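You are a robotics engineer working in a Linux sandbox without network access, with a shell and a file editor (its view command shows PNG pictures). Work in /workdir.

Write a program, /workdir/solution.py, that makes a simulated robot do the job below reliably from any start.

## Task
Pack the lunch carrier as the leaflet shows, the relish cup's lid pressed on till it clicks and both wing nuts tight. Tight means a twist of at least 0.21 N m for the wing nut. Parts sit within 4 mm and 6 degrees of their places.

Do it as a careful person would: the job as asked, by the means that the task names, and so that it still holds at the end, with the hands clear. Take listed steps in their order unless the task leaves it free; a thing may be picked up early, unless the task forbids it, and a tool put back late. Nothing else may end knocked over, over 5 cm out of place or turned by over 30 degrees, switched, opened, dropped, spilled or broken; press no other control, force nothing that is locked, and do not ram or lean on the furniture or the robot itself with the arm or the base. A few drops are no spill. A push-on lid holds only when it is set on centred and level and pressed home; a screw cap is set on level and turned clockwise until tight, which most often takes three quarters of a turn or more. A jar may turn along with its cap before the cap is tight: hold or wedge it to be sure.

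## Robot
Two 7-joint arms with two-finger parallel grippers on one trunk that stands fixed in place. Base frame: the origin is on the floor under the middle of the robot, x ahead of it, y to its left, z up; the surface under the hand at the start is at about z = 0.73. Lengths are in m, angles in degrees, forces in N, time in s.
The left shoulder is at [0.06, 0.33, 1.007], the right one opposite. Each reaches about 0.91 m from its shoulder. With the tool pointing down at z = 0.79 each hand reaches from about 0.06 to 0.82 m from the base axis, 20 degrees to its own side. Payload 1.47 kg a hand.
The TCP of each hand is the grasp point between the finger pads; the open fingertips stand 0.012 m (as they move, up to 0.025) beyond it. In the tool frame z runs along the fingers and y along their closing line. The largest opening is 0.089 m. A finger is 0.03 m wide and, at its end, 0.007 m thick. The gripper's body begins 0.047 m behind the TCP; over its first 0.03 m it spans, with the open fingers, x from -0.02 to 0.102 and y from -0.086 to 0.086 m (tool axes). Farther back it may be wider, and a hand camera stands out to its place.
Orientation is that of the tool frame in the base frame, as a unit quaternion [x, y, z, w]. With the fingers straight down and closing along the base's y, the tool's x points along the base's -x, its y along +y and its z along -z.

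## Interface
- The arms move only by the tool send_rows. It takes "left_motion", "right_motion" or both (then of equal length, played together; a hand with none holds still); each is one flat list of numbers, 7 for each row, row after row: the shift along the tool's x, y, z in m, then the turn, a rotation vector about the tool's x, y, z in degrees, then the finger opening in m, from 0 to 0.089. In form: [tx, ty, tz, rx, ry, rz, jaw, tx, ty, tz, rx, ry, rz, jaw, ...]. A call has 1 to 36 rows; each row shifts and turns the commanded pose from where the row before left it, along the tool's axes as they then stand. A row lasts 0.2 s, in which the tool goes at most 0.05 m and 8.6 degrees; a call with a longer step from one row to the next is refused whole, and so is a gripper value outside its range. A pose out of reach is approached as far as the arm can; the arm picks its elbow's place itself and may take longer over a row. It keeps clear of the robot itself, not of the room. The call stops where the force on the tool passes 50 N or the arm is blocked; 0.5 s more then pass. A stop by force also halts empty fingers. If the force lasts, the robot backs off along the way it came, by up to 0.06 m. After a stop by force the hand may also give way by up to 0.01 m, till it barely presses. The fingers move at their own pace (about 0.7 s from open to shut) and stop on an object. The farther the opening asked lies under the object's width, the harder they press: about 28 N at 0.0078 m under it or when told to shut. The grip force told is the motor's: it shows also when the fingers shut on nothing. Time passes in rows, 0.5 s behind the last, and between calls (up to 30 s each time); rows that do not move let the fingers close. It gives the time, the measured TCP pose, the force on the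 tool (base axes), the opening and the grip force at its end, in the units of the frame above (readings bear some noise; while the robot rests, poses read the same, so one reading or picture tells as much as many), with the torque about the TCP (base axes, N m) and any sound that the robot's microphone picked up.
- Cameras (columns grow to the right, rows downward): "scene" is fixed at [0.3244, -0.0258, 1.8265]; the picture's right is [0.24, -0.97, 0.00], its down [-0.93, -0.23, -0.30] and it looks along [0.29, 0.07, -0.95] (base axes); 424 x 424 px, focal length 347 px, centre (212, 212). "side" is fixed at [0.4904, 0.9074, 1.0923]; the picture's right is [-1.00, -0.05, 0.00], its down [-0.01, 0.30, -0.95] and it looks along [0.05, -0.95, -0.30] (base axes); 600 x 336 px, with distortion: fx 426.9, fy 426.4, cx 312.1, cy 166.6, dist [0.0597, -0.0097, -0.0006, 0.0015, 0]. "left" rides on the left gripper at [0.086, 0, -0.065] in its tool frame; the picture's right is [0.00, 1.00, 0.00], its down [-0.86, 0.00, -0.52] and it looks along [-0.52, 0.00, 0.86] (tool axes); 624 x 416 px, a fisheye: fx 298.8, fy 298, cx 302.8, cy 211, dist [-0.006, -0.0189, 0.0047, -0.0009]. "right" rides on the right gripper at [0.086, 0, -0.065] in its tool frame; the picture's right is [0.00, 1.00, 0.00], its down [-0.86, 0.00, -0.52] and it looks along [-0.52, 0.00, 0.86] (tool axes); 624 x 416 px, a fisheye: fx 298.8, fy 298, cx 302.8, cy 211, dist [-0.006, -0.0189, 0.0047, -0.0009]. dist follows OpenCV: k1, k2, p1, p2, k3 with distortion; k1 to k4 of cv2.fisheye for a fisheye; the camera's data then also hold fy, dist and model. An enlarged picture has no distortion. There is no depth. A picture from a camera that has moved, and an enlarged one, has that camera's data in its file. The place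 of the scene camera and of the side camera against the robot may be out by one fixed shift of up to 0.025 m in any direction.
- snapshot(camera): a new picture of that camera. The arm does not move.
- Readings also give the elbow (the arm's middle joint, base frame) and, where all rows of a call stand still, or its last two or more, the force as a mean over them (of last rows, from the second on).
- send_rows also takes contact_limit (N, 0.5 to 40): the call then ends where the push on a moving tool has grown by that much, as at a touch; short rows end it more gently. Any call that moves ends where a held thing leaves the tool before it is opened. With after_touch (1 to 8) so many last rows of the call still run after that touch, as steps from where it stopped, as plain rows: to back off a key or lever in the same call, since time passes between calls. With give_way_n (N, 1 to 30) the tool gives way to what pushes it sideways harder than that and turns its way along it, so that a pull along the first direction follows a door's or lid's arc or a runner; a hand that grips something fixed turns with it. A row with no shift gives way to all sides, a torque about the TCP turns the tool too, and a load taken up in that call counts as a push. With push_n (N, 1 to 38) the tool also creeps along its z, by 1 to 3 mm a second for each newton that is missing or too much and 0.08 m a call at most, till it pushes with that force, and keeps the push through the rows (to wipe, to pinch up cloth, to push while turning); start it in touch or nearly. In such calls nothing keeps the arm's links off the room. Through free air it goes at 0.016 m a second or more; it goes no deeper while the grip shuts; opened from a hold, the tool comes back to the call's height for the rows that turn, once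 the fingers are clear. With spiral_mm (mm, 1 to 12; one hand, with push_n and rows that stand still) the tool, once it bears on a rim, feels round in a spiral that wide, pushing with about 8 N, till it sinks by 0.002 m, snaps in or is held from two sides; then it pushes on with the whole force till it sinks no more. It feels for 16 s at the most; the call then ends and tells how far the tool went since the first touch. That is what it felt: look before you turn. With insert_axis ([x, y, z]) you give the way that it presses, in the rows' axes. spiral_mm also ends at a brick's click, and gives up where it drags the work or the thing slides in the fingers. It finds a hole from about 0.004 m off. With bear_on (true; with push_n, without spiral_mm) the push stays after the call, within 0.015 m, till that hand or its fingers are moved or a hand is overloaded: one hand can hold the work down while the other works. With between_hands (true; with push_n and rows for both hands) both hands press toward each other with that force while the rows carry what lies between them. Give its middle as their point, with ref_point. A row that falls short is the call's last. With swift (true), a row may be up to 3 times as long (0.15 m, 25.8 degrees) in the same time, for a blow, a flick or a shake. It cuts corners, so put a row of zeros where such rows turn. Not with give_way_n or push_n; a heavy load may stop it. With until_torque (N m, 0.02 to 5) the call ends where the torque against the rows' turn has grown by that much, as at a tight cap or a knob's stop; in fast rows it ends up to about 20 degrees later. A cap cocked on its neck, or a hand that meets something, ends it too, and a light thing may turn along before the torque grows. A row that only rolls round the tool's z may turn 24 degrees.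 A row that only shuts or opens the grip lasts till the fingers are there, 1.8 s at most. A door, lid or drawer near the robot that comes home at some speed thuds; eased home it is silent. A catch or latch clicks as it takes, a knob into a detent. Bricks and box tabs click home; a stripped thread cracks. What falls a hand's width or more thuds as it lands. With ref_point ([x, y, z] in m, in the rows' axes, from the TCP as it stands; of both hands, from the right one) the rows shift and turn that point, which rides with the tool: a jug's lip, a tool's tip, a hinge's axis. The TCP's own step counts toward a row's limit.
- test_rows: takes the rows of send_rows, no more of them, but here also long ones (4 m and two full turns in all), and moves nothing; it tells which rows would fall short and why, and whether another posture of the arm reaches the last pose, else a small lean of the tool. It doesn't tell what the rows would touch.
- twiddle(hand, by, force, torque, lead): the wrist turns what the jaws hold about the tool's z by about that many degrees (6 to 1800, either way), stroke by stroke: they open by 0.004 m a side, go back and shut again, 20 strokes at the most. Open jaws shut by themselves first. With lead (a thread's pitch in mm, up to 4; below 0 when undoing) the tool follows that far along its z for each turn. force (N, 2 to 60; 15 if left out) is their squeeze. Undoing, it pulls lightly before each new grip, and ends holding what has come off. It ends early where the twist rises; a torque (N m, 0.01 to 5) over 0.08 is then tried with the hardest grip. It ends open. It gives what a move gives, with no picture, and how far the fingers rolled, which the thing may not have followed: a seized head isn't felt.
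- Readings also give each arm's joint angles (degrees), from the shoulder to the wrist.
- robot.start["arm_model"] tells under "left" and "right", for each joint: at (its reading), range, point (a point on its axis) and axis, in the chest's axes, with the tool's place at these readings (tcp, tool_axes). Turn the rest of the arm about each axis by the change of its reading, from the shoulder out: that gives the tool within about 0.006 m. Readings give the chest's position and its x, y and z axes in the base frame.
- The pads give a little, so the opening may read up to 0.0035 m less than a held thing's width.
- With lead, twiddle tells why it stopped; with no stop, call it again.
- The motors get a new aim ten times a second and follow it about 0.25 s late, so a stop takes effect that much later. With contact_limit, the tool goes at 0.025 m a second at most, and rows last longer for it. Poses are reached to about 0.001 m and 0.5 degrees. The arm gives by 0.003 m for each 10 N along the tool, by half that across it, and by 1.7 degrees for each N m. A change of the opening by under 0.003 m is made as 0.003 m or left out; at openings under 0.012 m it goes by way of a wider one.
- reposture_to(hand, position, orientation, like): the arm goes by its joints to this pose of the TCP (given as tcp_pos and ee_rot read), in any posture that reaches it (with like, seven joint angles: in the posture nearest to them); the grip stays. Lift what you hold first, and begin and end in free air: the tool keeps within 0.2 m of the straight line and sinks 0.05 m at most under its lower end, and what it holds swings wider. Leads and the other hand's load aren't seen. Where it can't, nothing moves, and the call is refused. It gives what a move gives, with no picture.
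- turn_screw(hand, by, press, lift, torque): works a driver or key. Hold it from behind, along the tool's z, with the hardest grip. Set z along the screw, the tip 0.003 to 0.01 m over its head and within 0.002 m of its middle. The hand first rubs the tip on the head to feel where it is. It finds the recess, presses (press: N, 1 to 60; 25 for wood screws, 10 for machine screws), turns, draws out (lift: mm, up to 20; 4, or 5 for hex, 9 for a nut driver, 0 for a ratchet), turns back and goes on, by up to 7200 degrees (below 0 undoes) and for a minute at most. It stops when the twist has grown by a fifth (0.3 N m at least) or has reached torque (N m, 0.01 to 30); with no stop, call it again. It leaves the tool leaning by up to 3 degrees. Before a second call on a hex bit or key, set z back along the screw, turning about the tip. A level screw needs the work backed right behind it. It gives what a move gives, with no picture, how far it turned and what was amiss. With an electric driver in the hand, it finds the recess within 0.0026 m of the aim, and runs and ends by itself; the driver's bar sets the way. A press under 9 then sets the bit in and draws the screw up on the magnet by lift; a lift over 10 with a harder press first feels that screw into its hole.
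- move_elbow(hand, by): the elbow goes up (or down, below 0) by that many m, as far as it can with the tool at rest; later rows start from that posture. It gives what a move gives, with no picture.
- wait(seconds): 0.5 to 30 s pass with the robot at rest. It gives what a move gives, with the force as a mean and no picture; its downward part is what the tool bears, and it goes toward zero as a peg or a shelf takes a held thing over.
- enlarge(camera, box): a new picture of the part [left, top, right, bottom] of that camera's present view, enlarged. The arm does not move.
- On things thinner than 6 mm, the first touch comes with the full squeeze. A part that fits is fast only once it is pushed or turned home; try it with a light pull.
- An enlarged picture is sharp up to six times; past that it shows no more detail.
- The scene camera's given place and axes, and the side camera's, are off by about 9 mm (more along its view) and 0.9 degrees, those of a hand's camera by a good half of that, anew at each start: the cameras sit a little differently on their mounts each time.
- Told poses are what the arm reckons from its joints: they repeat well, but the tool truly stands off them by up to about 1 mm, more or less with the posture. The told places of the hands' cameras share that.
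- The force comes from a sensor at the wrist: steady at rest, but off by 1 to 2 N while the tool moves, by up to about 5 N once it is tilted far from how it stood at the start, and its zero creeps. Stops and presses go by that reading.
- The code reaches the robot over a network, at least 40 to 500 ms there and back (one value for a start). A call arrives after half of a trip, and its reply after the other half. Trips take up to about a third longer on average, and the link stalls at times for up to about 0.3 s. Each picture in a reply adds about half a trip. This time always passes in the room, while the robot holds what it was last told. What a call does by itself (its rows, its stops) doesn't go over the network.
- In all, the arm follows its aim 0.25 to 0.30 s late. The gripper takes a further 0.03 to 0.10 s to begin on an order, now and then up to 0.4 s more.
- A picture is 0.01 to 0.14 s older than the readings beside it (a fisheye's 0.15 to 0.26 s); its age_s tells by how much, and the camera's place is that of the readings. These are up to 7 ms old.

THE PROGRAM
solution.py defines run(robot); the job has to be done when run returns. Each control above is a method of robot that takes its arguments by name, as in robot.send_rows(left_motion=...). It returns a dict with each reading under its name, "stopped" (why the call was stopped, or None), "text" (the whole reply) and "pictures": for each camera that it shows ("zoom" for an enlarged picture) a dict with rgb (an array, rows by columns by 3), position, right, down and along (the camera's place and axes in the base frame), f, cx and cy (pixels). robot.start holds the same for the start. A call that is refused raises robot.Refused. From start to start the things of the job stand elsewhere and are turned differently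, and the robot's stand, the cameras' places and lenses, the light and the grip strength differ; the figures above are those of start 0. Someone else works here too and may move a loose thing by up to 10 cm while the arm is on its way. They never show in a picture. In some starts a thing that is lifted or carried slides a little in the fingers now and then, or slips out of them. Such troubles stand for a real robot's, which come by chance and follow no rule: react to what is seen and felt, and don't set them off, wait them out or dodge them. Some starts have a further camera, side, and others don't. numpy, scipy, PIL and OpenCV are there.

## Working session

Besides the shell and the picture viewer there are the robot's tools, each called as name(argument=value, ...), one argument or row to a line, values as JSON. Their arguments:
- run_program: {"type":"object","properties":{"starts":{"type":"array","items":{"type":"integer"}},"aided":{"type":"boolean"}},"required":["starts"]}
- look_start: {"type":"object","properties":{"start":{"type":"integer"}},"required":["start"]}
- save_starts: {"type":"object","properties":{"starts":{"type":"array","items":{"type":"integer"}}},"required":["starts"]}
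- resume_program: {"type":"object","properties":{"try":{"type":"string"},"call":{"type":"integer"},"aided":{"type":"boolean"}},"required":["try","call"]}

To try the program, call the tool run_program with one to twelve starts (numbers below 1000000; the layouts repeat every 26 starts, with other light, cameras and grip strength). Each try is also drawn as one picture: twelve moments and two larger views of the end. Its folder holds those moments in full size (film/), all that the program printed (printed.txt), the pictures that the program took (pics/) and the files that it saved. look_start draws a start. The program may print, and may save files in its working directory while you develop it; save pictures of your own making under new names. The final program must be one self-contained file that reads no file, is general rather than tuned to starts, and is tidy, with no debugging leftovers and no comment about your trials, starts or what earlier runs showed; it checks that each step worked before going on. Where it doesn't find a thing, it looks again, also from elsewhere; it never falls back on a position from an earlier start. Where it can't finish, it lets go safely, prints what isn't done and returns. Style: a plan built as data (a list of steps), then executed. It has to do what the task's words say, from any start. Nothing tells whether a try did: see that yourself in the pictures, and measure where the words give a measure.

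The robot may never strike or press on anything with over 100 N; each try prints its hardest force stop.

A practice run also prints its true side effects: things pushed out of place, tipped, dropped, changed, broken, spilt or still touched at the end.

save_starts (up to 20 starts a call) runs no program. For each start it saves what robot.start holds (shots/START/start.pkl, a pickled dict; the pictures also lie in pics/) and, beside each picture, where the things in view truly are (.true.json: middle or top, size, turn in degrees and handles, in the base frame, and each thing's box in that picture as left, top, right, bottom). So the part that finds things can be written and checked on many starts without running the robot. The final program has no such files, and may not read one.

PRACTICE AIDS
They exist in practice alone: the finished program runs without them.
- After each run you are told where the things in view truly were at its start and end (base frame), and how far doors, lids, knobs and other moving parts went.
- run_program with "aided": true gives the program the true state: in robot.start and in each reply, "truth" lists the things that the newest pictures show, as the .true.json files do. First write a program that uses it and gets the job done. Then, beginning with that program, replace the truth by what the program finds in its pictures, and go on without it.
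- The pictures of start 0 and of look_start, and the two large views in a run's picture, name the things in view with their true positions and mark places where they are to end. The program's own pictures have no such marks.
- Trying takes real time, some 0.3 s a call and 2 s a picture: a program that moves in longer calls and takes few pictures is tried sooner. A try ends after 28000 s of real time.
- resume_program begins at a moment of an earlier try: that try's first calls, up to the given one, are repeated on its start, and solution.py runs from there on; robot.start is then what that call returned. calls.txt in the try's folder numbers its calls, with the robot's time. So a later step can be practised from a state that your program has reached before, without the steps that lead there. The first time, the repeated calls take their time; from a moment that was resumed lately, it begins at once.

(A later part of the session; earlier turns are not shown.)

```bash
cd /workdir; cat src/50_job.py | sed -n 400,780p; cat src/60_plan.py
```

```text
    def lift_clear(self, hand):
        hand.rest()
        hand.aim = hand.told
        hand.feel(hand.raised(hand.pose, self.ceiling), 12, stride=5 * MM)

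    def has_fallen(self, part):
        return part in FALLEN_GRIPS and tilt_of(self.locate(part)) > 50

    def fetch(self, part, grips, goals, rise):
        """Has a part in a hand, ready for one of the goals on the carrier; gives the hand and that goal's index."""
        if hand := self.holder(part):
            self.lift_clear(hand)
        else:
            hand = (self.hand_over if self.has_fallen(part) else self.pick)(part, grips, goals, rise)
        self.check_hold(hand)
        k = self.easiest(hand, [goal @ inv(hand.hold) for goal in goals], hand.grip.opening, self.obstacles(), rise)[1]
        if k is None:
            raise Trouble(f"the {part.name} lies awkwardly in the fingers")
        self.aimed = part, inv(self.places[FRAME]) @ goals[k]
        return hand, k

    def lower(self, hand, tool, asked, asides, limit, stride, beyond=7 * MM):
        """Lowers a load to its seat; tool(rise) is the hand's pose that far over it, and asked what the arm needs for
        tool(0). Where the load catches, it is set down again at each of the asides. Gives how high it stays."""
        rise = None
        for aside in [None] + asides:
            if rise is not None:
                asked = shifted(hand.line_up(shifted(tool(rise + 3 * MM), aside), 0.6 * MM), -(rise + 3 * MM) * Z)
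            hand.feel(shifted(asked, -beyond * Z), limit, stride)
            if (rise := (hand.pose - tool(0))[2, 3]) > SEATED:
                with contextlib.suppress(Trouble):
                    self.check_hold(hand)
                marks = carry(hand.hold, hand.load.marks)
                rise = (carry(hand.pose, marks) - carry(tool(0), marks))[:, 2].max()
            if rise < SEATED:
                break
        return rise

    def let_go(self, hand):
        """Opens the fingers and draws them off the part."""
        if hand.load:
            self.places[hand.load], hand.load = hand.pose @ hand.hold, None
        hand.set_jaw(hand.grip.opening)
        hand.go(hand.drawn_in(shifted(hand.pose, 0.04 * Z)), stride=0.012)

    def put_down(self, hand, place):
        """Sets what a hand holds down on the table or a board, at about that pose."""
        self.travel(hand, hand.drawn_in(shifted(place @ inv(hand.hold), 0.06 * Z)))
        with contextlib.suppress(Trouble):
            self.check_hold(hand)
        hand.go(hand.drawn_in(shifted(place @ inv(hand.hold), 0.04 * Z)))
        hand.feel(shifted(place @ inv(hand.hold), -0.015 * Z), 3, stride=3 * MM)
        self.let_go(hand)

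    def put_back(self, hand):
        """Sets a load down where it came from. If that is not free, or the load is a nut, which is safer and easier
        to take from the middle of a board, it goes to the nearest other place where a pan stood."""
        part, obstacles = hand.load, self.obstacles()
        homes = sorted((home for pan, home in self.homes.items()
                        if pan in PANS and np.linalg.norm(home - self.homes[part]) > 0.05),
                       key=lambda home: np.linalg.norm(home - hand.shoulder))
        free = [home for home in [self.homes[part]] * (part not in NUTS) + homes
                if np.hypot(*(obstacles - home)[:, :2].T).min() > 0.04]

        def standing(home, yaw):
            T = turn(Z, yaw) @ hand.attitude
            return shifted(T, home - foot_of(part, T))

        goals = (goal for home in free for yaw in (0, 45, -45, 90, -90, 135, -135, 180)
                 if self.easiest(hand, [(goal := standing(home, yaw)) @ inv(hand.hold)], hand.grip.opening,
                                 obstacles, 0.03)[0] < np.inf)
        self.put_down(hand, next(goals, standing(self.homes[part], 0)))

    def check_seat(self, hand, part, seat):
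        if not sits(part, self.sight(hand, part, 3), seat):
            raise Trouble(f"the {part.name} does not sit as it should")
        self.pack(part)

    def pack(self, part):
        self.places[part], self.aimed = levelled(self.places[part]), None
        self.packed.append(part)

    def unpack(self, part):
        """No longer counts on a part being on its seat, so that the next look round checks it."""
        self.aimed = part, inv(self.places[FRAME]) @ self.places[part]
        self.packed.remove(part)

    def free_hands(self):
        """Takes the hands off the work, putting back whatever they still carry."""
        for hand in self.out[::-1]:
            hand.rest()
            hand.aim = hand.told
            if hand.load and hand.grips_something:
                self.lift_clear(hand)
                self.put_back(hand)
            elif hand.pose[2, 3] < self.ceiling or tilt_of(hand.pose) < 150:
                if hand.grips_something:
                    hand.set_jaw(hand.read("opening") + 0.012)
                hand.load = None
                hand.go(hand.drawn_in(backed_off(hand.pose)), stride=8 * MM)
            hand.load = None

    def retire(self):
        self.free_hands()
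        for hand in self.out[::-1]:
            self.park(hand)

    # The steps.

    def take_stock(self, frame):
        """With the hands free, looks anew for the loose parts and the carrier."""
        self.free_hands()
        self.places = {part: T for part, T in self.places.items() if part in [frame] + self.packed}
        for hand in self.hands:
            if hand.mount is CAMERA_MOUNT:
                self.calibrate(hand)
            self.survey(hand, SURVEY_SPOTS[0], LOOSE_PARTS)
        self.locate(frame)
        self.find_carrier()
        self.found.append(frame)

    def thread_on(self, part, grips, height):
        """Lowers a part over both rods till its foot is that high (mm) on the frame."""
        seats = [level(height * MM * Z, yaw) for yaw in (0, 180)]
        entry = (ROD_TOP - height) * MM - part.marks[0, 2]

        def tool(rise):
            return shifted(self.places[FRAME] @ seats[k], rise * Z) @ inv(hand.hold)

        goals, afresh = [self.places[FRAME] @ seat for seat in seats], not (self.holder(part) or self.has_fallen(part))
        if afresh:
            hand, g, k = self.choose(part, grips, goals, entry + 0.025)
            self.find_rods(hand, shifted(goals[k], entry * Z) @ g.at)
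        hand, k = self.fetch(part, grips, goals, entry + 0.025)
        near = self.find_rods(hand, tool(entry), known=afresh)
        self.travel(hand, hand.raised(tool(entry), self.ceiling))
        self.check_hold(hand)
        if not hand.feel(tool(entry + 0.011), 5, stride=5 * MM):
            raise Trouble(f"the {part.name} met something over the rods")
        asked = hand.line_up(tool(entry + 0.005), 0.7 * MM)
        if not hand.feel(shifted(asked, -0.017 * Z), 3, stride=1 * MM):
            raise Trouble(f"the {part.name} does not go over the rods")
        self.sight_rod(hand, near, 2)
        if self.lower(hand, tool, shifted(asked, -(entry + 0.005) * Z), [0 * X] * 2, 5, 4 * MM) > 8 * MM:
            raise Trouble(f"the {part.name} sticks on the rods")
        self.let_go(hand)
        self.check_seat(hand, part, self.places[FRAME] @ seats[k])

    def set_on(self, part, grips, support, height):
        """Sets a round part on the middle of another, with its foot that much (mm) higher than the other's."""
        def seat():
            return level(self.places[support][:3, 3] + height * MM * Z, 20 * k)

        def tool(rise):
            return shifted(seat(), rise * Z) @ inv(hand.hold)

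        goals = [level(self.places[support][:3, 3] + height * MM * Z, yaw) for yaw in range(0, 360, 20)]
        hand, k = self.fetch(part, grips, goals, 0.04)
        self.travel(hand, hand.drawn_in(tool(0.07)))
        try:
            self.sight(hand, support, 8)
        except Trouble:
            if support is CUP:
                self.unpack(CUP)
            raise
        hand.go(tool(0.04), tool(0.025))
        self.check_hold(hand)
        self.sight(hand, support, 2)
        asked = hand.line_up(tool(0.012), 0.5 * MM)
        if self.lower(hand, tool, shifted(asked, -0.012 * Z), AROUND, 3, 1 * MM) > 2 * SEATED:
            raise Trouble(f"the {part.name} does not go down to its seat")
        self.let_go(hand)
        self.check_seat(hand, part, seat())

    def press_home(self, lid):
        """Presses on the middle of a lid till it is heard to click."""
        hand, g, _ = self.choose(lid, fingertip_presses(11.1), [self.places[lid]], 0.03)

        def tool(rise):
            return shifted(levelled(self.places[lid]), rise * Z) @ g.at

        def clicked():
            return any(word in sound for h in self.hands for sound in h.heard for word in ("snap", "click"))

        hand.jaw = 0
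        self.unpack(lid)
        self.travel(hand, tool(0.04))
        self.sight(hand, lid, 4)
        asked = hand.line_up(tool(0.005), 1 * MM)
        hand.bear_on(tool(0), 40, until=clicked)
        hand.go(shifted(asked, -0.006 * Z), tool(0.04), stride=4 * MM)
        if not clicked():
            raise Trouble(f"the {lid.name} does not click")
        self.pack(lid)
        self.fastened.append(lid)

    def centre(self, cup, lid, grips, pan):
        """Measures a closed cup against its pan from above and, if it has wandered, shifts it back by its lid."""
        hand, middle = self.out[0], self.places[pan][:3, 3] + 0.05 * Z
        for _ in range(4):
            self.travel(hand, self.vantage(hand, middle, hand.posed(middle, -Z, 0)))
            off = flat(carry(self.sight(hand, pan, 4), 41 * MM * Z) - carry(self.sight(hand, lid, 24), 11 * MM * Z))
            self.places[cup][:2, 3] = self.places[lid][:2, 3]
            if np.linalg.norm(off) < 2 * MM:
                return self.centred.append(cup)
            hand = self.grasp(lid, grips, [shifted(self.places[lid], off)], 0.03)
            start = hand.pose
            hand.go(shifted(start, 3 * MM * Z), shifted(start, off + 3 * MM * Z), stride=2 * MM)
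            hand.feel(shifted(start, off - 2 * MM * Z), 3, stride=1 * MM)
            self.let_go(hand)
        raise Trouble(f"the {cup.name} does not stay in the middle of the {pan.name}")

    def two_views(self, hand, tip, near):
        """Two poses close to the pose near from which the camera sees a rod's tip from different sides."""
        obstacles, around, options = self.obstacles(), tip + 3 * MM * grid(SIDES, SIDES, (-2, 1)), []
        for shift in grid(span(0.03, 0.015), span(0.03, 0.015), (0, 0.015, 0.03, 0.045)):
            T = shifted(near, shift)
            if hand.sees(T, around, self.screens).all():
                effort = hand.strain(T) + self.cramp(T, hand.grip.opening, obstacles) + shift[2] / 0.045
                effort += sum(part is ROD and gap(T, P)[0] < 0.012 for part, P in self.tried)
                options.append((T, hand.lens(T).eye - tip, effort))
        pairs = [(a[2] + b[2] + 60 / (1 + angle_between(a[1], b[1])), a[0], b[0])
                 for a, b in itertools.combinations(options, 2)]
        effort, *poses = min(pairs, key=lambda pair: pair[0], default=[np.inf])
        if not np.isfinite(effort):
            raise Trouble(f"the {hand.side} hand finds no place to look from")
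        return poses

    def move_to_board(self, nut, grips):
        """Moves a nut to the middle of a board. One that stands on its wings is set down leaning, so that it tips
        onto its side, and is then looked for again."""
        self.aimed = None
        hand = self.pick(nut, grips, [self.locate(nut)], 0.04)
        on_its_wings = tilt_of(hand.attitude) > 150
        if on_its_wings:
            leaning = [hand.attitude @ turn(X, 25 * side) for side in SIDES]
            hand.attitude = max(leaning, key=lambda T: (T @ inv(hand.hold))[2, 0])
        self.put_back(hand)
        if on_its_wings:
            del self.places[nut]

    def fetch_nut(self, nut, goals):
        """Like fetch, but first moves a nut that lies awkwardly."""
        try:
            return self.fetch(nut, wing_grips(least_bite=1.6), goals, 0.03)
        except OutOfReach:
            self.move_to_board(nut, moving_grips)
            return self.fetch(nut, wing_grips(least_bite=0.5), goals, 0.03)

    def start_nut(self, nut):
        """Sets a nut on a free rod, so deep that the thread keeps it."""
        taken = [self.side_of(other) for other in NUTS if other in self.packed]
        seats = [level(np.array([side * ROD_X, 0, ROD_TOP - NUT_ENTRY]) * MM, yaw)
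                 for side in SIDES if side not in taken for yaw in range(0, 360, 15)]

        def tool(rise):
            return shifted(self.places[FRAME] @ seats[k], rise * Z) @ inv(hand.hold)

        try:
            hand, k = self.fetch_nut(nut, [self.places[FRAME] @ seat for seat in seats])
        except Hindered:
            if self.places[nut][2, 3] < BOARD_Z + 0.04 and sum(part is nut for part, _ in self.tried) > 1:
                self.move_to_board(nut, scooping_grips)
            raise
        side, sightings = np.sign(seats[k][0, 3]), []
        self.travel(hand, hand.raised(tool(0.03), self.ceiling))
        for T in self.two_views(hand, rod_tip(self.places[FRAME], side)[:3, 3], tool(0.025)):
            if not (hand.feel(shifted(T, 0.01 * Z), 6, stride=5 * MM) and hand.feel(T, 6, stride=5 * MM)):
                raise Trouble(f"the {hand.side} hand met something beside the rod")
            self.tried.append((ROD, T))
            sightings.append(self.sight_rod(hand, side, 5))
        self.fit_frame(sightings)
        hand.go(tool(0.025), stride=8 * MM)
        self.check_hold(hand)
        asked = hand.line_up(tool(0.009), 0.4 * MM)
        if self.lower(hand, tool, shifted(asked, -0.009 * Z), AROUND, 3, 1 * MM, beyond=2 * MM) > SEATED:
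            raise Trouble(f"the {nut.name} does not slip over the rod's tip")
        self.let_go(hand)
        self.check_seat(hand, nut, self.places[FRAME] @ seats[k])

    def wing_poses(self, hand, nut):
        """The poses in which a hand holds a nut on its rod with room to turn it, the most room first."""
        at = levelled(self.places[nut])
        poses = [at @ g.at for g in face_grips(at)]
        return sorted([T for T in poses if -LAST_ROLL <= hand.roll(T) < LAST_ROLL - FINAL_TURN], key=hand.roll)

    def take_wings(self, hand, nut, like):
        """From just over a nut on its rod, measures it and closes the fingers on its wings."""
        at = levelled(self.sight(hand, nut, 5))
        T = min([at @ g.at for g in face_grips(at)], key=lambda T: gap(T, like)[1])
        asked = hand.line_up(shifted(T, 0.011 * Z), 0.9 * MM)
        if not hand.feel(shifted(asked, -0.011 * Z), 5):
            raise Trouble(f"the fingers met something on their way round the {nut.name}")
        hand.set_jaw(0)
        if not 2 * MM < hand.read("opening") < 7 * MM:
            raise Trouble(f"the fingers do not lie on the wings of the {nut.name}")
        return inv(hand.pose) @ at

    def leave_wings(self, hand, nut, hold):
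        self.places[nut] = hand.pose @ hold
        hand.set_jaw(WING_OPENING)
        hand.go(shifted(hand.pose, 0.02 * Z), stride=8 * MM)

    def run_down(self, nut):
        """Spins a nut down, half a turn at a time, till it meets the handle; the carrier is kept from creeping."""
        hand = min(self.hands, key=lambda h: h.strain(h.posed(self.places[nut][:3, 3] + 0.055 * Z, -Z, 0)))
        hand.jaw = WING_OPENING
        self.travel(hand, shifted(self.wing_poses(hand, nut)[0], 0.02 * Z))
        strokes, first = [], self.sight(hand, nut, 5)
        while len(strokes) < 20 and strokes.count(False) < 3:
            hold = self.take_wings(hand, nut, hand.pose)
            back = np.clip(flat((first - self.places[nut])[:3, 3]) / 2, -2 * MM, 2 * MM)
            strokes.append(hand.roll_by(min(180, LAST_ROLL - hand.roll(hand.pose)), 10, back, until_torque=0.13))
            self.leave_wings(hand, nut, hold)
            if not strokes[-1] and (self.places[nut] - self.places[FRAME])[2, 3] < (ROD_TOP - NUT_ENTRY - 2.5) * MM:
                self.snug.append(nut)
                return self.find_carrier()
            hand.roll_by(hand.roll(self.wing_poses(hand, nut)[0]) - hand.roll(hand.pose), 20)
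        raise Trouble(f"the {nut.name} does not come down on the handle")

    def pair_for(self, nut):
        """The hand that turns a nut and its pose; the other hand and a pose in which it bears on the pan lid."""
        lid = level(self.places[PAN_LID][:3, 3], yaw_of(self.places[FRAME]))
        presses, options = [lid @ T for T in leaning_presses()], []
        obstacles = self.obstacles(without=[PAN_LID, RED, CUP, CUP_LID])
        for turner, holder in itertools.permutations(self.hands):
            strains = [holder.strain(T) + holder.strain(backed_off(T)) for T in presses]
            for turning in self.wing_poses(turner, nut):
                options += [(turner.strain(turning) + strain / 2, turner, turning, holder, T)
                            for strain, T in zip(strains, presses)]
        least, choice = np.inf, None
        for effort, turner, turning, holder, T in sorted(options, key=lambda option: option[0]):
            if effort < least:
                effort += crowding(turner, turning, holder, T)
            if effort < least:
                room = min(hands_apart(turning @ turn(Z, a), T) for a in (0, FINAL_TURN / 2, FINAL_TURN))
                effort += max(0, 0.05 - room) / 0.015 if room > 0.02 else np.inf
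            for rise in (0.006, 0):
                if effort < least:
                    effort += self.cramp(shifted(T, rise * Z), 0, obstacles, -T[:3, 2], 7 * MM) / 2
            if effort < least:
                least, choice = effort, (turner, turning, holder, T)
        if choice is None:
            raise Trouble(f"the hands find no room to turn the {nut.name} and hold the carrier")
        return choice

    def held_stroke(self, nut):
        """Turns a nut on, with the other hand holding the carrier down, as far as there is room; True once tight.
        If it goes on by much, the other nut may have come slack and no longer counts as tight."""
        turner, turning, holder, press = self.pair_for(nut)
        turner.jaw, holder.jaw = WING_OPENING, 0
        self.travel(turner, shifted(turning, 0.02 * Z))
        self.sight(turner, nut, 5)
        self.move(holder, backed_off(press))
        if not holder.feel(shifted(press, 0.006 * Z), 5, stride=5 * MM):
            raise Trouble(f"the {holder.side} hand met something over the pan lid")
        holder.bear_on(press, 14)
        turner.rest()
        zero, twists = turner.read("wrist_torque")[2], [0, 0]
        hold = self.take_wings(turner, nut, turning)
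        while (min(twists[-2:]) < TIGHT and len(twists) < 70 and turner.roll(turner.pose) < LAST_ROLL
               and hands_apart(turner.pose @ turn(Z, 4), press) > 0.015):
            turner.roll_by(4, 2)
            twists.append(turner.read("wrist_torque")[2] - zero)
        if len(twists) > 10:
            self.fastened = [part for part in self.fastened if part not in NUTS]
        self.leave_wings(turner, nut, hold)
        holder.go(shifted(press, 0.006 * Z), backed_off(press), stride=8 * MM)
        self.park(holder)
        return min(twists[-2:]) >= TIGHT

    def tighten(self, nut):
        for _ in range(5):
            tight = self.held_stroke(nut)
            self.find_carrier()
            if tight:
                return self.fastened.append(nut)
        raise Trouble(f"the {nut.name} turns on without getting tight")


# ---------------------------------------------------------------- the plan

@dataclass(eq=False)
class Step:
    """action(job, part, *details) has worked once the part is in the job's list that outcome names."""

    text: str
    action: object
    part: Shape
    outcome: str = "packed"
    details: tuple = ()

    def done(self, job):
        return self.part in getattr(job, self.outcome)


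PLAN = [
    Step("look over the table and find the frame", Job.take_stock, FRAME, "found"),
    Step("thread the blue pan on the rods", Job.thread_on, BLUE, details=(wall_grips, 7)),
    Step("thread the yellow pan on the rods", Job.thread_on, YELLOW, details=(wall_grips, 45)),
    Step("thread the green pan on the rods", Job.thread_on, GREEN, details=(wall_grips, 83)),
    Step("thread the red pan on the rods", Job.thread_on, RED, details=(wall_grips, 121)),
    Step("set the relish cup in the red pan", Job.set_on, CUP, details=(CUP_GRIPS, RED, 8)),
    Step("set the lid on the relish cup", Job.set_on, CUP_LID, details=(CUP_LID_GRIPS, CUP, 16)),
    Step("press the relish cup's lid home", Job.press_home, CUP_LID, "fastened"),
    Step("centre the relish cup in the red pan", Job.centre, CUP, "centred", (CUP_LID, CUP_LID_GRIPS, RED)),
    Step("set the pan lid on the red pan", Job.set_on, PAN_LID, details=(KNOB_GRIPS, RED, 36.5)),
    Step("thread the handle on the rods", Job.thread_on, HANDLE, details=(wood_grips, 155)),
    Step("set the first wing nut on a rod", Job.start_nut, NUTS[0]),
    Step("spin the first wing nut down", Job.run_down, NUTS[0], "snug"),
    Step("set the second wing nut on the other rod", Job.start_nut, NUTS[1]),
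    Step("spin the second wing nut down", Job.run_down, NUTS[1], "snug"),
    Step("tighten the first wing nut", Job.tighten, NUTS[0], "fastened"),
    Step("tighten the second wing nut", Job.tighten, NUTS[1], "fastened"),
]

ATTEMPTS = 8


def run(robot):
    """Carries out the first step that is not done, again and again. After a trouble that is the look round,
    unless the part is still in the hand and gets one more try from there."""
    job, failures = Job(robot), []
    for _ in range(ATTEMPTS * len(PLAN)):
        step = next((step for step in PLAN if not step.done(job)), None)
        if step is None or failures.count(step) == ATTEMPTS:
            break
        try:
            step.action(job, step.part, *step.details)
        except (Trouble, robot.Refused) as trouble:
            print(f"Could not {step.text}: {trouble}.")
            failures.append(step)
            if failures.count(step) % 2 == 0 or not job.holder(step.part):
                job.found.clear()
    for _ in range(ATTEMPTS):
        try:
            job.retire()
            break
        except (Trouble, robot.Refused) as trouble:
            print(f"Could not take the hands away: {trouble}.")
    undone = [step.text for step in PLAN[1:] if not step.done(job)]
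    print(f"Not done: {'; '.join(undone)}." if undone else "The carrier is packed and both wing nuts are tight.")
```

```bash
cd /workdir; cat src/40_hand.py; ls runs/048_start157/pics | tail -60
```

```text
# ---------------------------------------------------------------- the arms

DOWN = turn(Y, 180)
UPPER_ARM, FOREARM, WRIST_BACK, WRIST_OFFSET = 0.298, 0.351, 0.247, 0.076
LONGEST, ROLL_RANGE = 0.638, 150
EASY_POSTURE = [12, -21, -30, 124, -11, 74, 10]
HAND_SKIN = np.vstack([solid.skin(0.03) for solid in BODY_SOLIDS + CAMERA_SOLIDS])


class Trouble(Exception):
    """Something did not go as it should."""


class OutOfReach(Trouble):
    """The arms cannot get to where they would have to."""


class Hindered(Trouble):
    """Something lies in the way of the fingers."""


class Hand:
    """One arm with its gripper and camera. Poses are those of the TCP, as that camera's data reckon them.
    load is the part in the fingers, hold its pose in the tool's axes, attitude a pose in which it can be set down."""

    def __init__(self, robot, side):
        self.robot, self.side, self.state = robot, side, robot.start
        model = robot.start["arm_model"][side]
        self.shoulder = np.add(robot.start["chest position"], model["point"][0])
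        self.wrist_sense = np.sign(np.dot(model["axis"][6], model["tool_axes"][2]))
        self.outward = np.sign(self.shoulder[1])
        self.bias, self.mount, self.jaw = np.eye(4), CAMERA_MOUNT, WIDE_OPEN
        self.aim, self.rested = self.told, False
        self.load, self.hold, self.grip, self.attitude = None, None, None, None
        self.heard = []
        self.blank = View(robot.start["pictures"][side], CAMERA_MOUNT, WIDE_OPEN)

    def order(self, control, **arguments):
        self.state = control(**arguments)
        self.heard += re.findall("heard: (.*)", self.state["text"])

    def read(self, name):
        return np.array(self.state[f"{self.side}_{name}"])

    @property
    def told(self):
        return pose(self.read("tcp_pos"), Rotation.from_quat(self.read("ee_rot")).as_matrix())

    @property
    def pose(self):
        return self.bias @ self.told

    @property
    def grips_something(self):
        return self.read("opening") > 1.2 * MM and self.read("grasp_force") > 2

    @property
    def twisted(self):
        """Whether the shoulder has wound itself up toward the stops of its joints."""
        return np.abs(self.read("joint angles")[[0, 2]]).max() > 110

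    @property
    def parked(self):
        return self.posed(np.array([0.42, 0.48 * self.outward, 1.03]), -Z, 0)

    # What the arm can reach, reckoned with its elbow up.

    def arm(self, place, along):
        """For a TCP and a tool axis: the distance from shoulder to wrist, the forearm's direction, the elbow."""
        flange = place - WRIST_BACK * along - self.shoulder
        forearm = unit(flange)
        for _ in range(3):
            wrist = flange - WRIST_OFFSET * unit(forearm - along * (forearm @ along))
            length, across = np.linalg.norm(wrist), np.cross(Z, wrist)
            bend = np.degrees(np.arccos(min(1, (length ** 2 + FOREARM ** 2 - UPPER_ARM ** 2) / (2 * length * FOREARM))))
            forearm = rot(across, bend + 12.7) @ unit(wrist)
        return length, forearm, self.shoulder + wrist - FOREARM * rot(across, -12.7) @ forearm

    def roll(self, T):
        """The angle of the wrist's last joint at a pose."""
        forearm = self.arm(T[:3, 3], T[:3, 2])[1]
        return np.degrees(np.arctan2(-forearm @ T[:3, 1], forearm @ T[:3, 0]))

    def posed(self, place, along, roll):
        forearm = self.arm(place, along)[1]
        x = rot(along, roll) @ unit(forearm - along * (forearm @ along))
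        return pose(place, np.c_[x, np.cross(along, x), along])

    def strain(self, T):
        """0 for an easy pose, growing toward the arm's limits, and infinite beyond them."""
        along = T[:3, 2]
        length, forearm, _ = self.arm(T[:3, 3], along)
        bend, roll = angle_between(forearm, along), abs(self.roll(T))
        swivel = angle_between(np.cross(forearm, along), np.cross(forearm, -Z))
        ahead = (T[:3, 3] - WRIST_BACK * along)[0]
        if not (0.3 < length < LONGEST and 25 < bend < 135 and roll < ROLL_RANGE and swivel < 140 and ahead > 0.26):
            return np.inf
        return (max(0, length - 0.6) / 0.04 + max(0, 50 - bend) / 20 + max(0, swivel - 90) / 30
                + max(0, 0.36 - ahead) / 0.08 + 0.5 * (roll / ROLL_RANGE) ** 4)

    def bones(self, T):
        """Points along the arm, from the elbow to the gripper's body."""
        elbow, flange = self.arm(T[:3, 3], T[:3, 2])[2], T[:3, 3] - WRIST_BACK * T[:3, 2]
        return np.vstack([np.linspace(elbow, flange, 8), np.linspace(flange, T[:3, 3] - 0.1 * T[:3, 2], 4)])

    def drawn_in(self, T):
        """The pose, drawn toward the shoulder as far as it takes to reach it."""
        for _ in range(100):
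            if self.arm(T[:3, 3], T[:3, 2])[0] < LONGEST - 0.004:
                return T
            T = shifted(T, 0.003 * unit(flat(self.shoulder - T[:3, 3])))
        raise OutOfReach(f"the {self.side} arm is too short")

    def raised(self, T, ceiling):
        """A pose over T at which the hand and its load are above the ceiling."""
        points = np.vstack([HAND_SKIN, grid([-0.016, 0.016], [-0.05, 0.05], [0.025])]
                           + ([carry(self.hold, self.load.skin)] if self.load else []))
        return self.drawn_in(shifted(T, max(0, ceiling - carry(T, points)[:, 2].min()) * Z))

    # Moving.

    def send(self, poses, **options):
        """Plays one row for each pose; False if the robot stopped on the way."""
        rows, self.rested = [], False
        for T in poses:
            T = inv(self.bias) @ T
            step, self.aim = untwist(inv(self.aim) @ T), T
            rows.append([*step[:3], *np.degrees(step[3:]), self.jaw])
        for first in range(0, len(rows), 36):
            motion = {f"{self.side}_motion": np.ravel(rows[first:first + 36]).tolist()}
            self.order(self.robot.send_rows, **motion, **options)
            if self.state["stopped"]:
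                self.aim = self.told
                return False
        return True

    def way(self, goals, stride):
        """Poses from the present aim through the goals, easing in and out, with the wrist kept off its stop."""
        poses, A = [], self.bias @ self.aim
        joint = self.wrist_sense * self.read("joint angles")[6]
        roll = joint + wrap(self.roll(A) - joint)
        for B in goals:
            distance, angle = gap(A, B)
            end = self.roll(B) if angle > 20 else roll + wrap(self.roll(B) - roll)
            fewest = 1 + int(max(distance / stride, angle / 6, abs(end - roll) / 6))
            for count in range(fewest, 4 * fewest + 10):
                shares = np.linspace(0, 1, count + 1)[1:]
                shares -= 0.1 * np.sin(2 * np.pi * shares) * (count > 3)
                leg = [self.posed(A[:3, 3] + s * (B[:3, 3] - A[:3, 3]), unit(A[:3, 2] + s * (B[:3, 2] - A[:3, 2])),
                                  roll + s * (end - roll)) for s in shares]
                if all(np.less(gap(P, Q), (0.048, 8.4)).all() for P, Q in zip([A] + leg, leg)):
                    break
            else:
                raise OutOfReach(f"the {self.side} wrist finds no smooth way")
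            poses, A, roll = poses + leg, B, end
        return poses

    def go(self, *goals, stride=0.028):
        if not self.send(self.way(goals, stride)):
            raise Trouble(f"the {self.side} arm was stopped: {self.state['stopped']}")
        if gap(self.told, self.aim)[0] > 0.008:
            self.rest()
            if gap(self.told, self.aim)[0] > 0.005:
                self.aim = self.told

    def feel(self, goal, limit, stride=2 * MM):
        """Goes to a pose unless the hand or its load touches something first; True if it got there."""
        return self.send(self.way([goal], stride), contact_limit=limit)

    def line_up(self, goal, tolerance):
        """Comes down to a pose, making up for the friction in the joints; gives the pose that it had to ask for."""
        asked, marks = goal, carry(self.hold, self.load.marks) if self.load else np.zeros((1, 3))
        for _ in range(5):
            self.go(shifted(asked, 6 * MM * Z), asked, stride=4 * MM)
            self.rest()
            miss = np.linalg.norm((carry(goal, marks) - carry(self.pose, marks))[:, :2], axis=1).max()
            if miss < tolerance:
                break
            asked = asked @ blend(np.eye(4), inv(self.pose) @ goal, 0.7)
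        if miss > 2.5 * MM:
            raise Trouble(f"the {self.side} arm does not get to where it is aimed")
        return asked

    def bear_on(self, surface, force, until=lambda: False):
        """Comes down on what is at about that pose and presses it with a force, pushing it to neither side."""
        self.rest()
        zero = self.read("force")
        if self.feel(shifted(surface, -0.006 * Z), 3, stride=1 * MM):
            raise Trouble(f"the {self.side} hand finds nothing to press on")
        for _ in range(30):
            felt = self.read("force") - zero
            if felt[2] > force or until():
                return
            if self.pose[2, 3] < surface[2, 3] - 0.008:
                break
            self.send([shifted(self.bias @ self.aim, np.r_[0.5 * felt[:2], -2] * MM)])
        raise Trouble(f"what the {self.side} hand presses on gives way")

    def roll_by(self, degrees, step, shift=0 * X, **options):
        """Turns the fingers about their own axis, clockwise if they point down, and shifts them meanwhile."""
        start = self.bias @ self.aim
        shares = np.linspace(0, 1, 1 + int(np.ceil(abs(degrees) / step)))[1:]
        return self.send([shifted(start, s * shift) @ turn(Z, s * degrees) for s in shares], **options)

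    def set_jaw(self, opening):
        self.jaw = float(np.clip(opening, 0, WIDE_OPEN))
        self.send([self.bias @ self.aim])

    def close(self, grip):
        self.grip = grip
        self.set_jaw(grip.shut)
        if self.read("grasp_force") < 10:
            self.set_jaw(grip.shut - 3.2 * MM)

    def untwist_arm(self):
        """Brings the joints back to an easy posture, in the free air beside the work."""
        for rise in (0.05, 0.12):
            if self.twisted:
                self.go(shifted(self.parked, rise * Z))
                with contextlib.suppress(self.robot.Refused):
                    self.order(self.robot.reposture_to, hand=self.side, position=self.read("tcp_pos").tolist(),
                               orientation=self.read("ee_rot").tolist(), like=EASY_POSTURE)
                self.aim = self.told

    def lift_elbow(self):
        low = self.arm(self.pose[:3, 3], self.pose[:3, 2])[2][2] - self.read("elbow")[2]
        if low > 0.025:
            self.order(self.robot.move_elbow, hand=self.side, by=float(low))
            self.rested = False

    def rest(self):
        for _ in range(6):
            if self.rested:
                break
            before = self.told
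            self.order(self.robot.wait, seconds=0.5)
            self.rested = np.less(gap(before, self.told), (0.3 * MM, 0.15)).all()

    # Looking.

    def view(self, picture):
        view = View(picture, self.mount, float(self.read("opening")))
        self.bias = view.tool @ inv(self.told)
        view.screens = [(self.load, view.tool @ self.hold)] if self.load else []
        return view

    def wide(self):
        self.rest()
        return self.view(self.robot.snapshot(camera=self.side)["pictures"][self.side])

    def zoom(self, box):
        self.rest()
        return self.view(self.robot.enlarge(camera=self.side, box=[int(v) for v in box])["pictures"]["zoom"])

    def lens(self, T):
        """What the camera would take in with the tool at T."""
        lens = self.blank
        lens.tool, lens.camera, lens.opening = T, T @ self.mount, float(self.read("opening"))
        lens.screens = [(self.load, T @ self.hold)] if self.load else []
        return lens

    def sees(self, T, points, screens):
        lens = self.lens(T)
        lens.screens += screens
        return lens.clear(points) & lens.inside(lens.project(points), 40)

    def look(self, points, margin=0.006):
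        """An enlarged picture of the points and what is round them."""
        self.rest()
        lens = self.lens(self.pose)
        seen = carry(inv(lens.camera), points)
        slopes = np.clip(seen[:, :2] / np.maximum(seen[:, 2:], 0.01), (-1.4, -0.85), (1.4, 0.85))
        half = max(0.17, np.ptp(slopes, axis=0).max() / 2 + margin / max(0.05, seen[:, 2].mean()))
        square = (slopes.min(0) + slopes.max(0)) / 2 + half * grid(SIDES, SIDES)
        corners = np.sort(lens.project(carry(lens.camera, np.c_[square, np.ones(4)])), axis=0)
        return self.zoom([*np.clip(corners[1], 0, lens.size - 40), *np.clip(corners[2], 40, lens.size)])
846_zoom.json
846_zoom.png
850_zoom.json
850_zoom.png
857_zoom.json
857_zoom.png
865_zoom.json
865_zoom.png
875_left.json
875_left.png
882_right.json
882_right.png
886_right.json
886_right.png
887_zoom.json
887_zoom.png
888_zoom.json
888_zoom.png
889_zoom.json
889_zoom.png
890_zoom.json
890_zoom.png
891_zoom.json
891_zoom.png
892_zoom.json
892_zoom.png
893_zoom.json
893_zoom.png
897_right.json
897_right.png
898_zoom.json
898_zoom.png
899_zoom.json
899_zoom.png
900_zoom.json
900_zoom.png
901_zoom.json
901_zoom.png
902_zoom.json
902_zoom.png
903_zoom.json
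903_zoom.png
904_zoom.json
904_zoom.png
912_zoom.json
912_zoom.png
916_zoom.json
916_zoom.png
923_zoom.json
923_zoom.png
927_zoom.json
927_zoom.png
934_zoom.json
934_zoom.png
938_zoom.json
938_zoom.png
943_zoom.json
943_zoom.png
956_zoom.json
956_zoom.png
```

```bash
cd /workdir; ls runs/048_start157; ls runs/048_start157/pics | awk -F_ '$1>=780 && $1<=870' | grep png | tr '\n' ' '; sed -n '790,800p;852,866p' runs/048_start157/calls.txt; cat dev/mont.py; grep -n "def hold_fit" -A25 src/*.py
```

```text
calls.txt
ck_498.txt
ck_573.txt
ck_595.txt
ck_632.txt
ck_652.txt
ck_682.txt
ck_715.txt
ck_744.txt
ck_770.txt
ck_797.txt
ck_832.txt
ck_861.txt
ck_893.txt
film
film.png
log.txt
pics
printed.txt
solution.py
trace.txt
v0487.jpg
v0493.jpg
v0497.jpg
v0498.jpg
v0503.jpg
v0504.jpg
v0505.jpg
v0506.jpg
v0507.jpg
v0508.jpg
v0509.jpg
v0510.jpg
v0511.jpg
v0512.jpg
v0513.jpg
v0520.jpg
v0521.jpg
v0522.jpg
v0523.jpg
v0524.jpg
v0525.jpg
v0526.jpg
v0527.jpg
v0528.jpg
v0529.jpg
v0530.jpg
v0535.jpg
v0536.jpg
v0537.jpg
v0538.jpg
v0539.jpg
v0540.jpg
v0541.jpg
v0542.jpg
v0543.jpg
v0544.jpg
v0545.jpg
v0552.jpg
v0553.jpg
v0554.jpg
v0555.jpg
v0556.jpg
v0557.jpg
v0558.jpg
v0569.jpg
v0583.jpg
v0590.jpg
v0594.jpg
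v0595.jpg
v0600.jpg
v0601.jpg
v0602.jpg
v0603.jpg
v0604.jpg
v0605.jpg
v0606.jpg
v0611.jpg
v0615.jpg
v0628.jpg
v0640.jpg
v0647.jpg
v0651.jpg
v0652.jpg
v0657.jpg
v0658.jpg
v0659.jpg
v0660.jpg
v0661.jpg
v0668.jpg
v0672.jpg
v0679.jpg
v0690.jpg
v0698.jpg
v0704.jpg
v0708.jpg
v0709.jpg
v0710.jpg
v0711.jpg
v0712.jpg
v0713.jpg
v0714.jpg
v0715.jpg
v0720.jpg
v0721.jpg
v0722.jpg
v0723.jpg
v0724.jpg
v0725.jpg
v0726.jpg
v0727.jpg
v0732.jpg
v0736.jpg
v0743.jpg
v0752.jpg
v0759.jpg
v0763.jpg
v0764.jpg
v0765.jpg
v0766.jpg
v0767.jpg
v0768.jpg
v0769.jpg
v0770.jpg
v0774.jpg
v0775.jpg
v0776.jpg
v0777.jpg
v0778.jpg
v0779.jpg
v0780.jpg
v0781.jpg
v0786.jpg
v0790.jpg
v0797.jpg
v0804.jpg
v0814.jpg
v0821.jpg
v0825.jpg
v0826.jpg
v0827.jpg
v0828.jpg
v0829.jpg
v0830.jpg
v0831.jpg
v0832.jpg
v0836.jpg
v0837.jpg
v0838.jpg
v0839.jpg
v0840.jpg
v0841.jpg
v0842.jpg
v0843.jpg
v0850.jpg
v0854.jpg
v0861.jpg
v0865.jpg
v0872.jpg
v0876.jpg
v0880.jpg
v0893.jpg
views.pkl
780_zoom.png 781_zoom.png 782_zoom.png 783_zoom.png 784_zoom.png 785_zoom.png 786_zoom.png 791_zoom.png 795_zoom.png 802_zoom.png 811_left.png 819_right.png 823_right.png 824_zoom.png 825_zoom.png 826_zoom.png 827_zoom.png 828_zoom.png 829_zoom.png 830_zoom.png 834_right.png 835_zoom.png 836_zoom.png 837_zoom.png 838_zoom.png 839_zoom.png 840_zoom.png 841_zoom.png 846_zoom.png 850_zoom.png 857_zoom.png 865_zoom.png 790 1514.2 s enlarge
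791 1515.8 s send_rows
792 1518.3 s send_rows
793 1520.8 s send_rows
794 1522.6 s send_rows
795 1524.8 s send_rows
796 1526.2 s wait
797 1526.5 s enlarge
798 1537.0 s send_rows
799 1539.7 s send_rows
800 1541.7 s send_rows
852 1641.7 s wait
853 1643.1 s wait
854 1643.5 s enlarge
855 1645.0 s send_rows
856 1647.4 s send_rows
857 1649.8 s send_rows
858 1651.7 s send_rows
859 1653.9 s send_rows
860 1655.3 s wait
861 1655.7 s enlarge
862 1666.2 s send_rows
863 1669.1 s send_rows
864 1670.5 s wait
865 1670.8 s enlarge
866 1680.2 s send_rows
import sys
from PIL import Image, ImageDraw
cols=int(sys.argv[1]); sc=float(sys.argv[2])
ims=[]
for f in sys.argv[3:]:
    im=Image.open(f).convert('RGB')
    if sc!=1: im=im.resize((int(im.width*sc),int(im.height*sc)),Image.LANCZOS)
    ImageDraw.Draw(im).text((3,im.height-12),'/'.join(f.split('/')[-2:]),fill=(255,255,0)); ims.append(im)
w=max(i.width for i in ims);h=max(i.height for i in ims)
M=Image.new('RGB',(w*cols,h*((len(ims)+cols-1)//cols)))
for k,im in enumerate(ims): M.paste(im,((k%cols)*w,(k//cols)*h))
M.save('/tmp/m.png')
src/35_finding.py:134:def hold_fit(shape, guess, view):
src/35_finding.py-135-    """Fits a part in the fingers, where it may have slid or swung between the pads: (match, pose)."""
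src/35_finding.py-136-    pinch = view.tool @ pose((fingertip(view.opening) - 5 * MM) * Z)
src/35_finding.py-137-    swung = [pinch @ turn(Y, a) @ turn(X, b) @ inv(pinch) @ guess for a, b in grid(span(18, 3), span(4, 4))]
src/35_finding.py-138-    slides = grid(span(8, 1), [0], span(8, 1)) * shape.grain * MM @ view.tool[:3, :3].T
src/35_finding.py-139-    guesses = search(shape, swung, slides, view, shape.grain / 2, points=60)
src/35_finding.py-140-    return best_fit(shape, [guess] + guesses, view, shape.grain * np.array([2, 1.5, 1, 0.6, 0.35, 0.2]))
src/35_finding.py-141-
src/35_finding.py-142-
src/35_finding.py-143-def rod_near(tip, view, reach):
src/35_finding.py-144-    """Fits a rod's tip that is seen within reach (mm) of a guess, without trying to tell its distance."""
src/35_finding.py-145-    across = unit(np.cross(Z, view.eye - tip[:3, 3]))
src/35_finding.py-146-    plane = np.array([across, np.cross(across, unit(view.eye - tip[:3, 3]))])
src/35_finding.py-147-    guesses = search(ROD, [tip], grid(span(reach, 0.15), span(reach, 0.15)) @ plane * MM, view, 0.15, points=90)
src/35_finding.py-148-    return best_fit(ROD, guesses, view, (0.3, 0.18, 0.1, 0.06))
src/35_finding.py-149-
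src/35_finding.py-150-
src/35_finding.py-151-def frame_from(guess, sightings):
src/35_finding.py-152-    """The frame's pose that fits lines of sight (side, eye, a point on it) to its rod tips; and the worst miss."""
src/35_finding.py-153-    def at(x):
src/35_finding.py-154-        return level(guess[:3, 3] + x[:3], yaw_of(guess) + np.degrees(x[3]))
src/35_finding.py-155-
src/35_finding.py-156-    def misses(x):
src/35_finding.py-157-        return np.concatenate([np.cross(rod_tip(at(x), side)[:3, 3] - eye, unit(point - eye))
src/35_finding.py-158-                               for side, eye, point in sightings]) / (0.2 * MM)
src/35_finding.py-159-
```

```bash
cd /workdir; R=runs/048_start157; python dev/mont.py 4 0.7 $R/v0790.jpg $R/v0797.jpg $R/v0804.jpg $R/v0843.jpg $R/v0854.jpg $R/v0861.jpg $R/v0865.jpg $R/v0743.jpg
```

```text
(no output)
```

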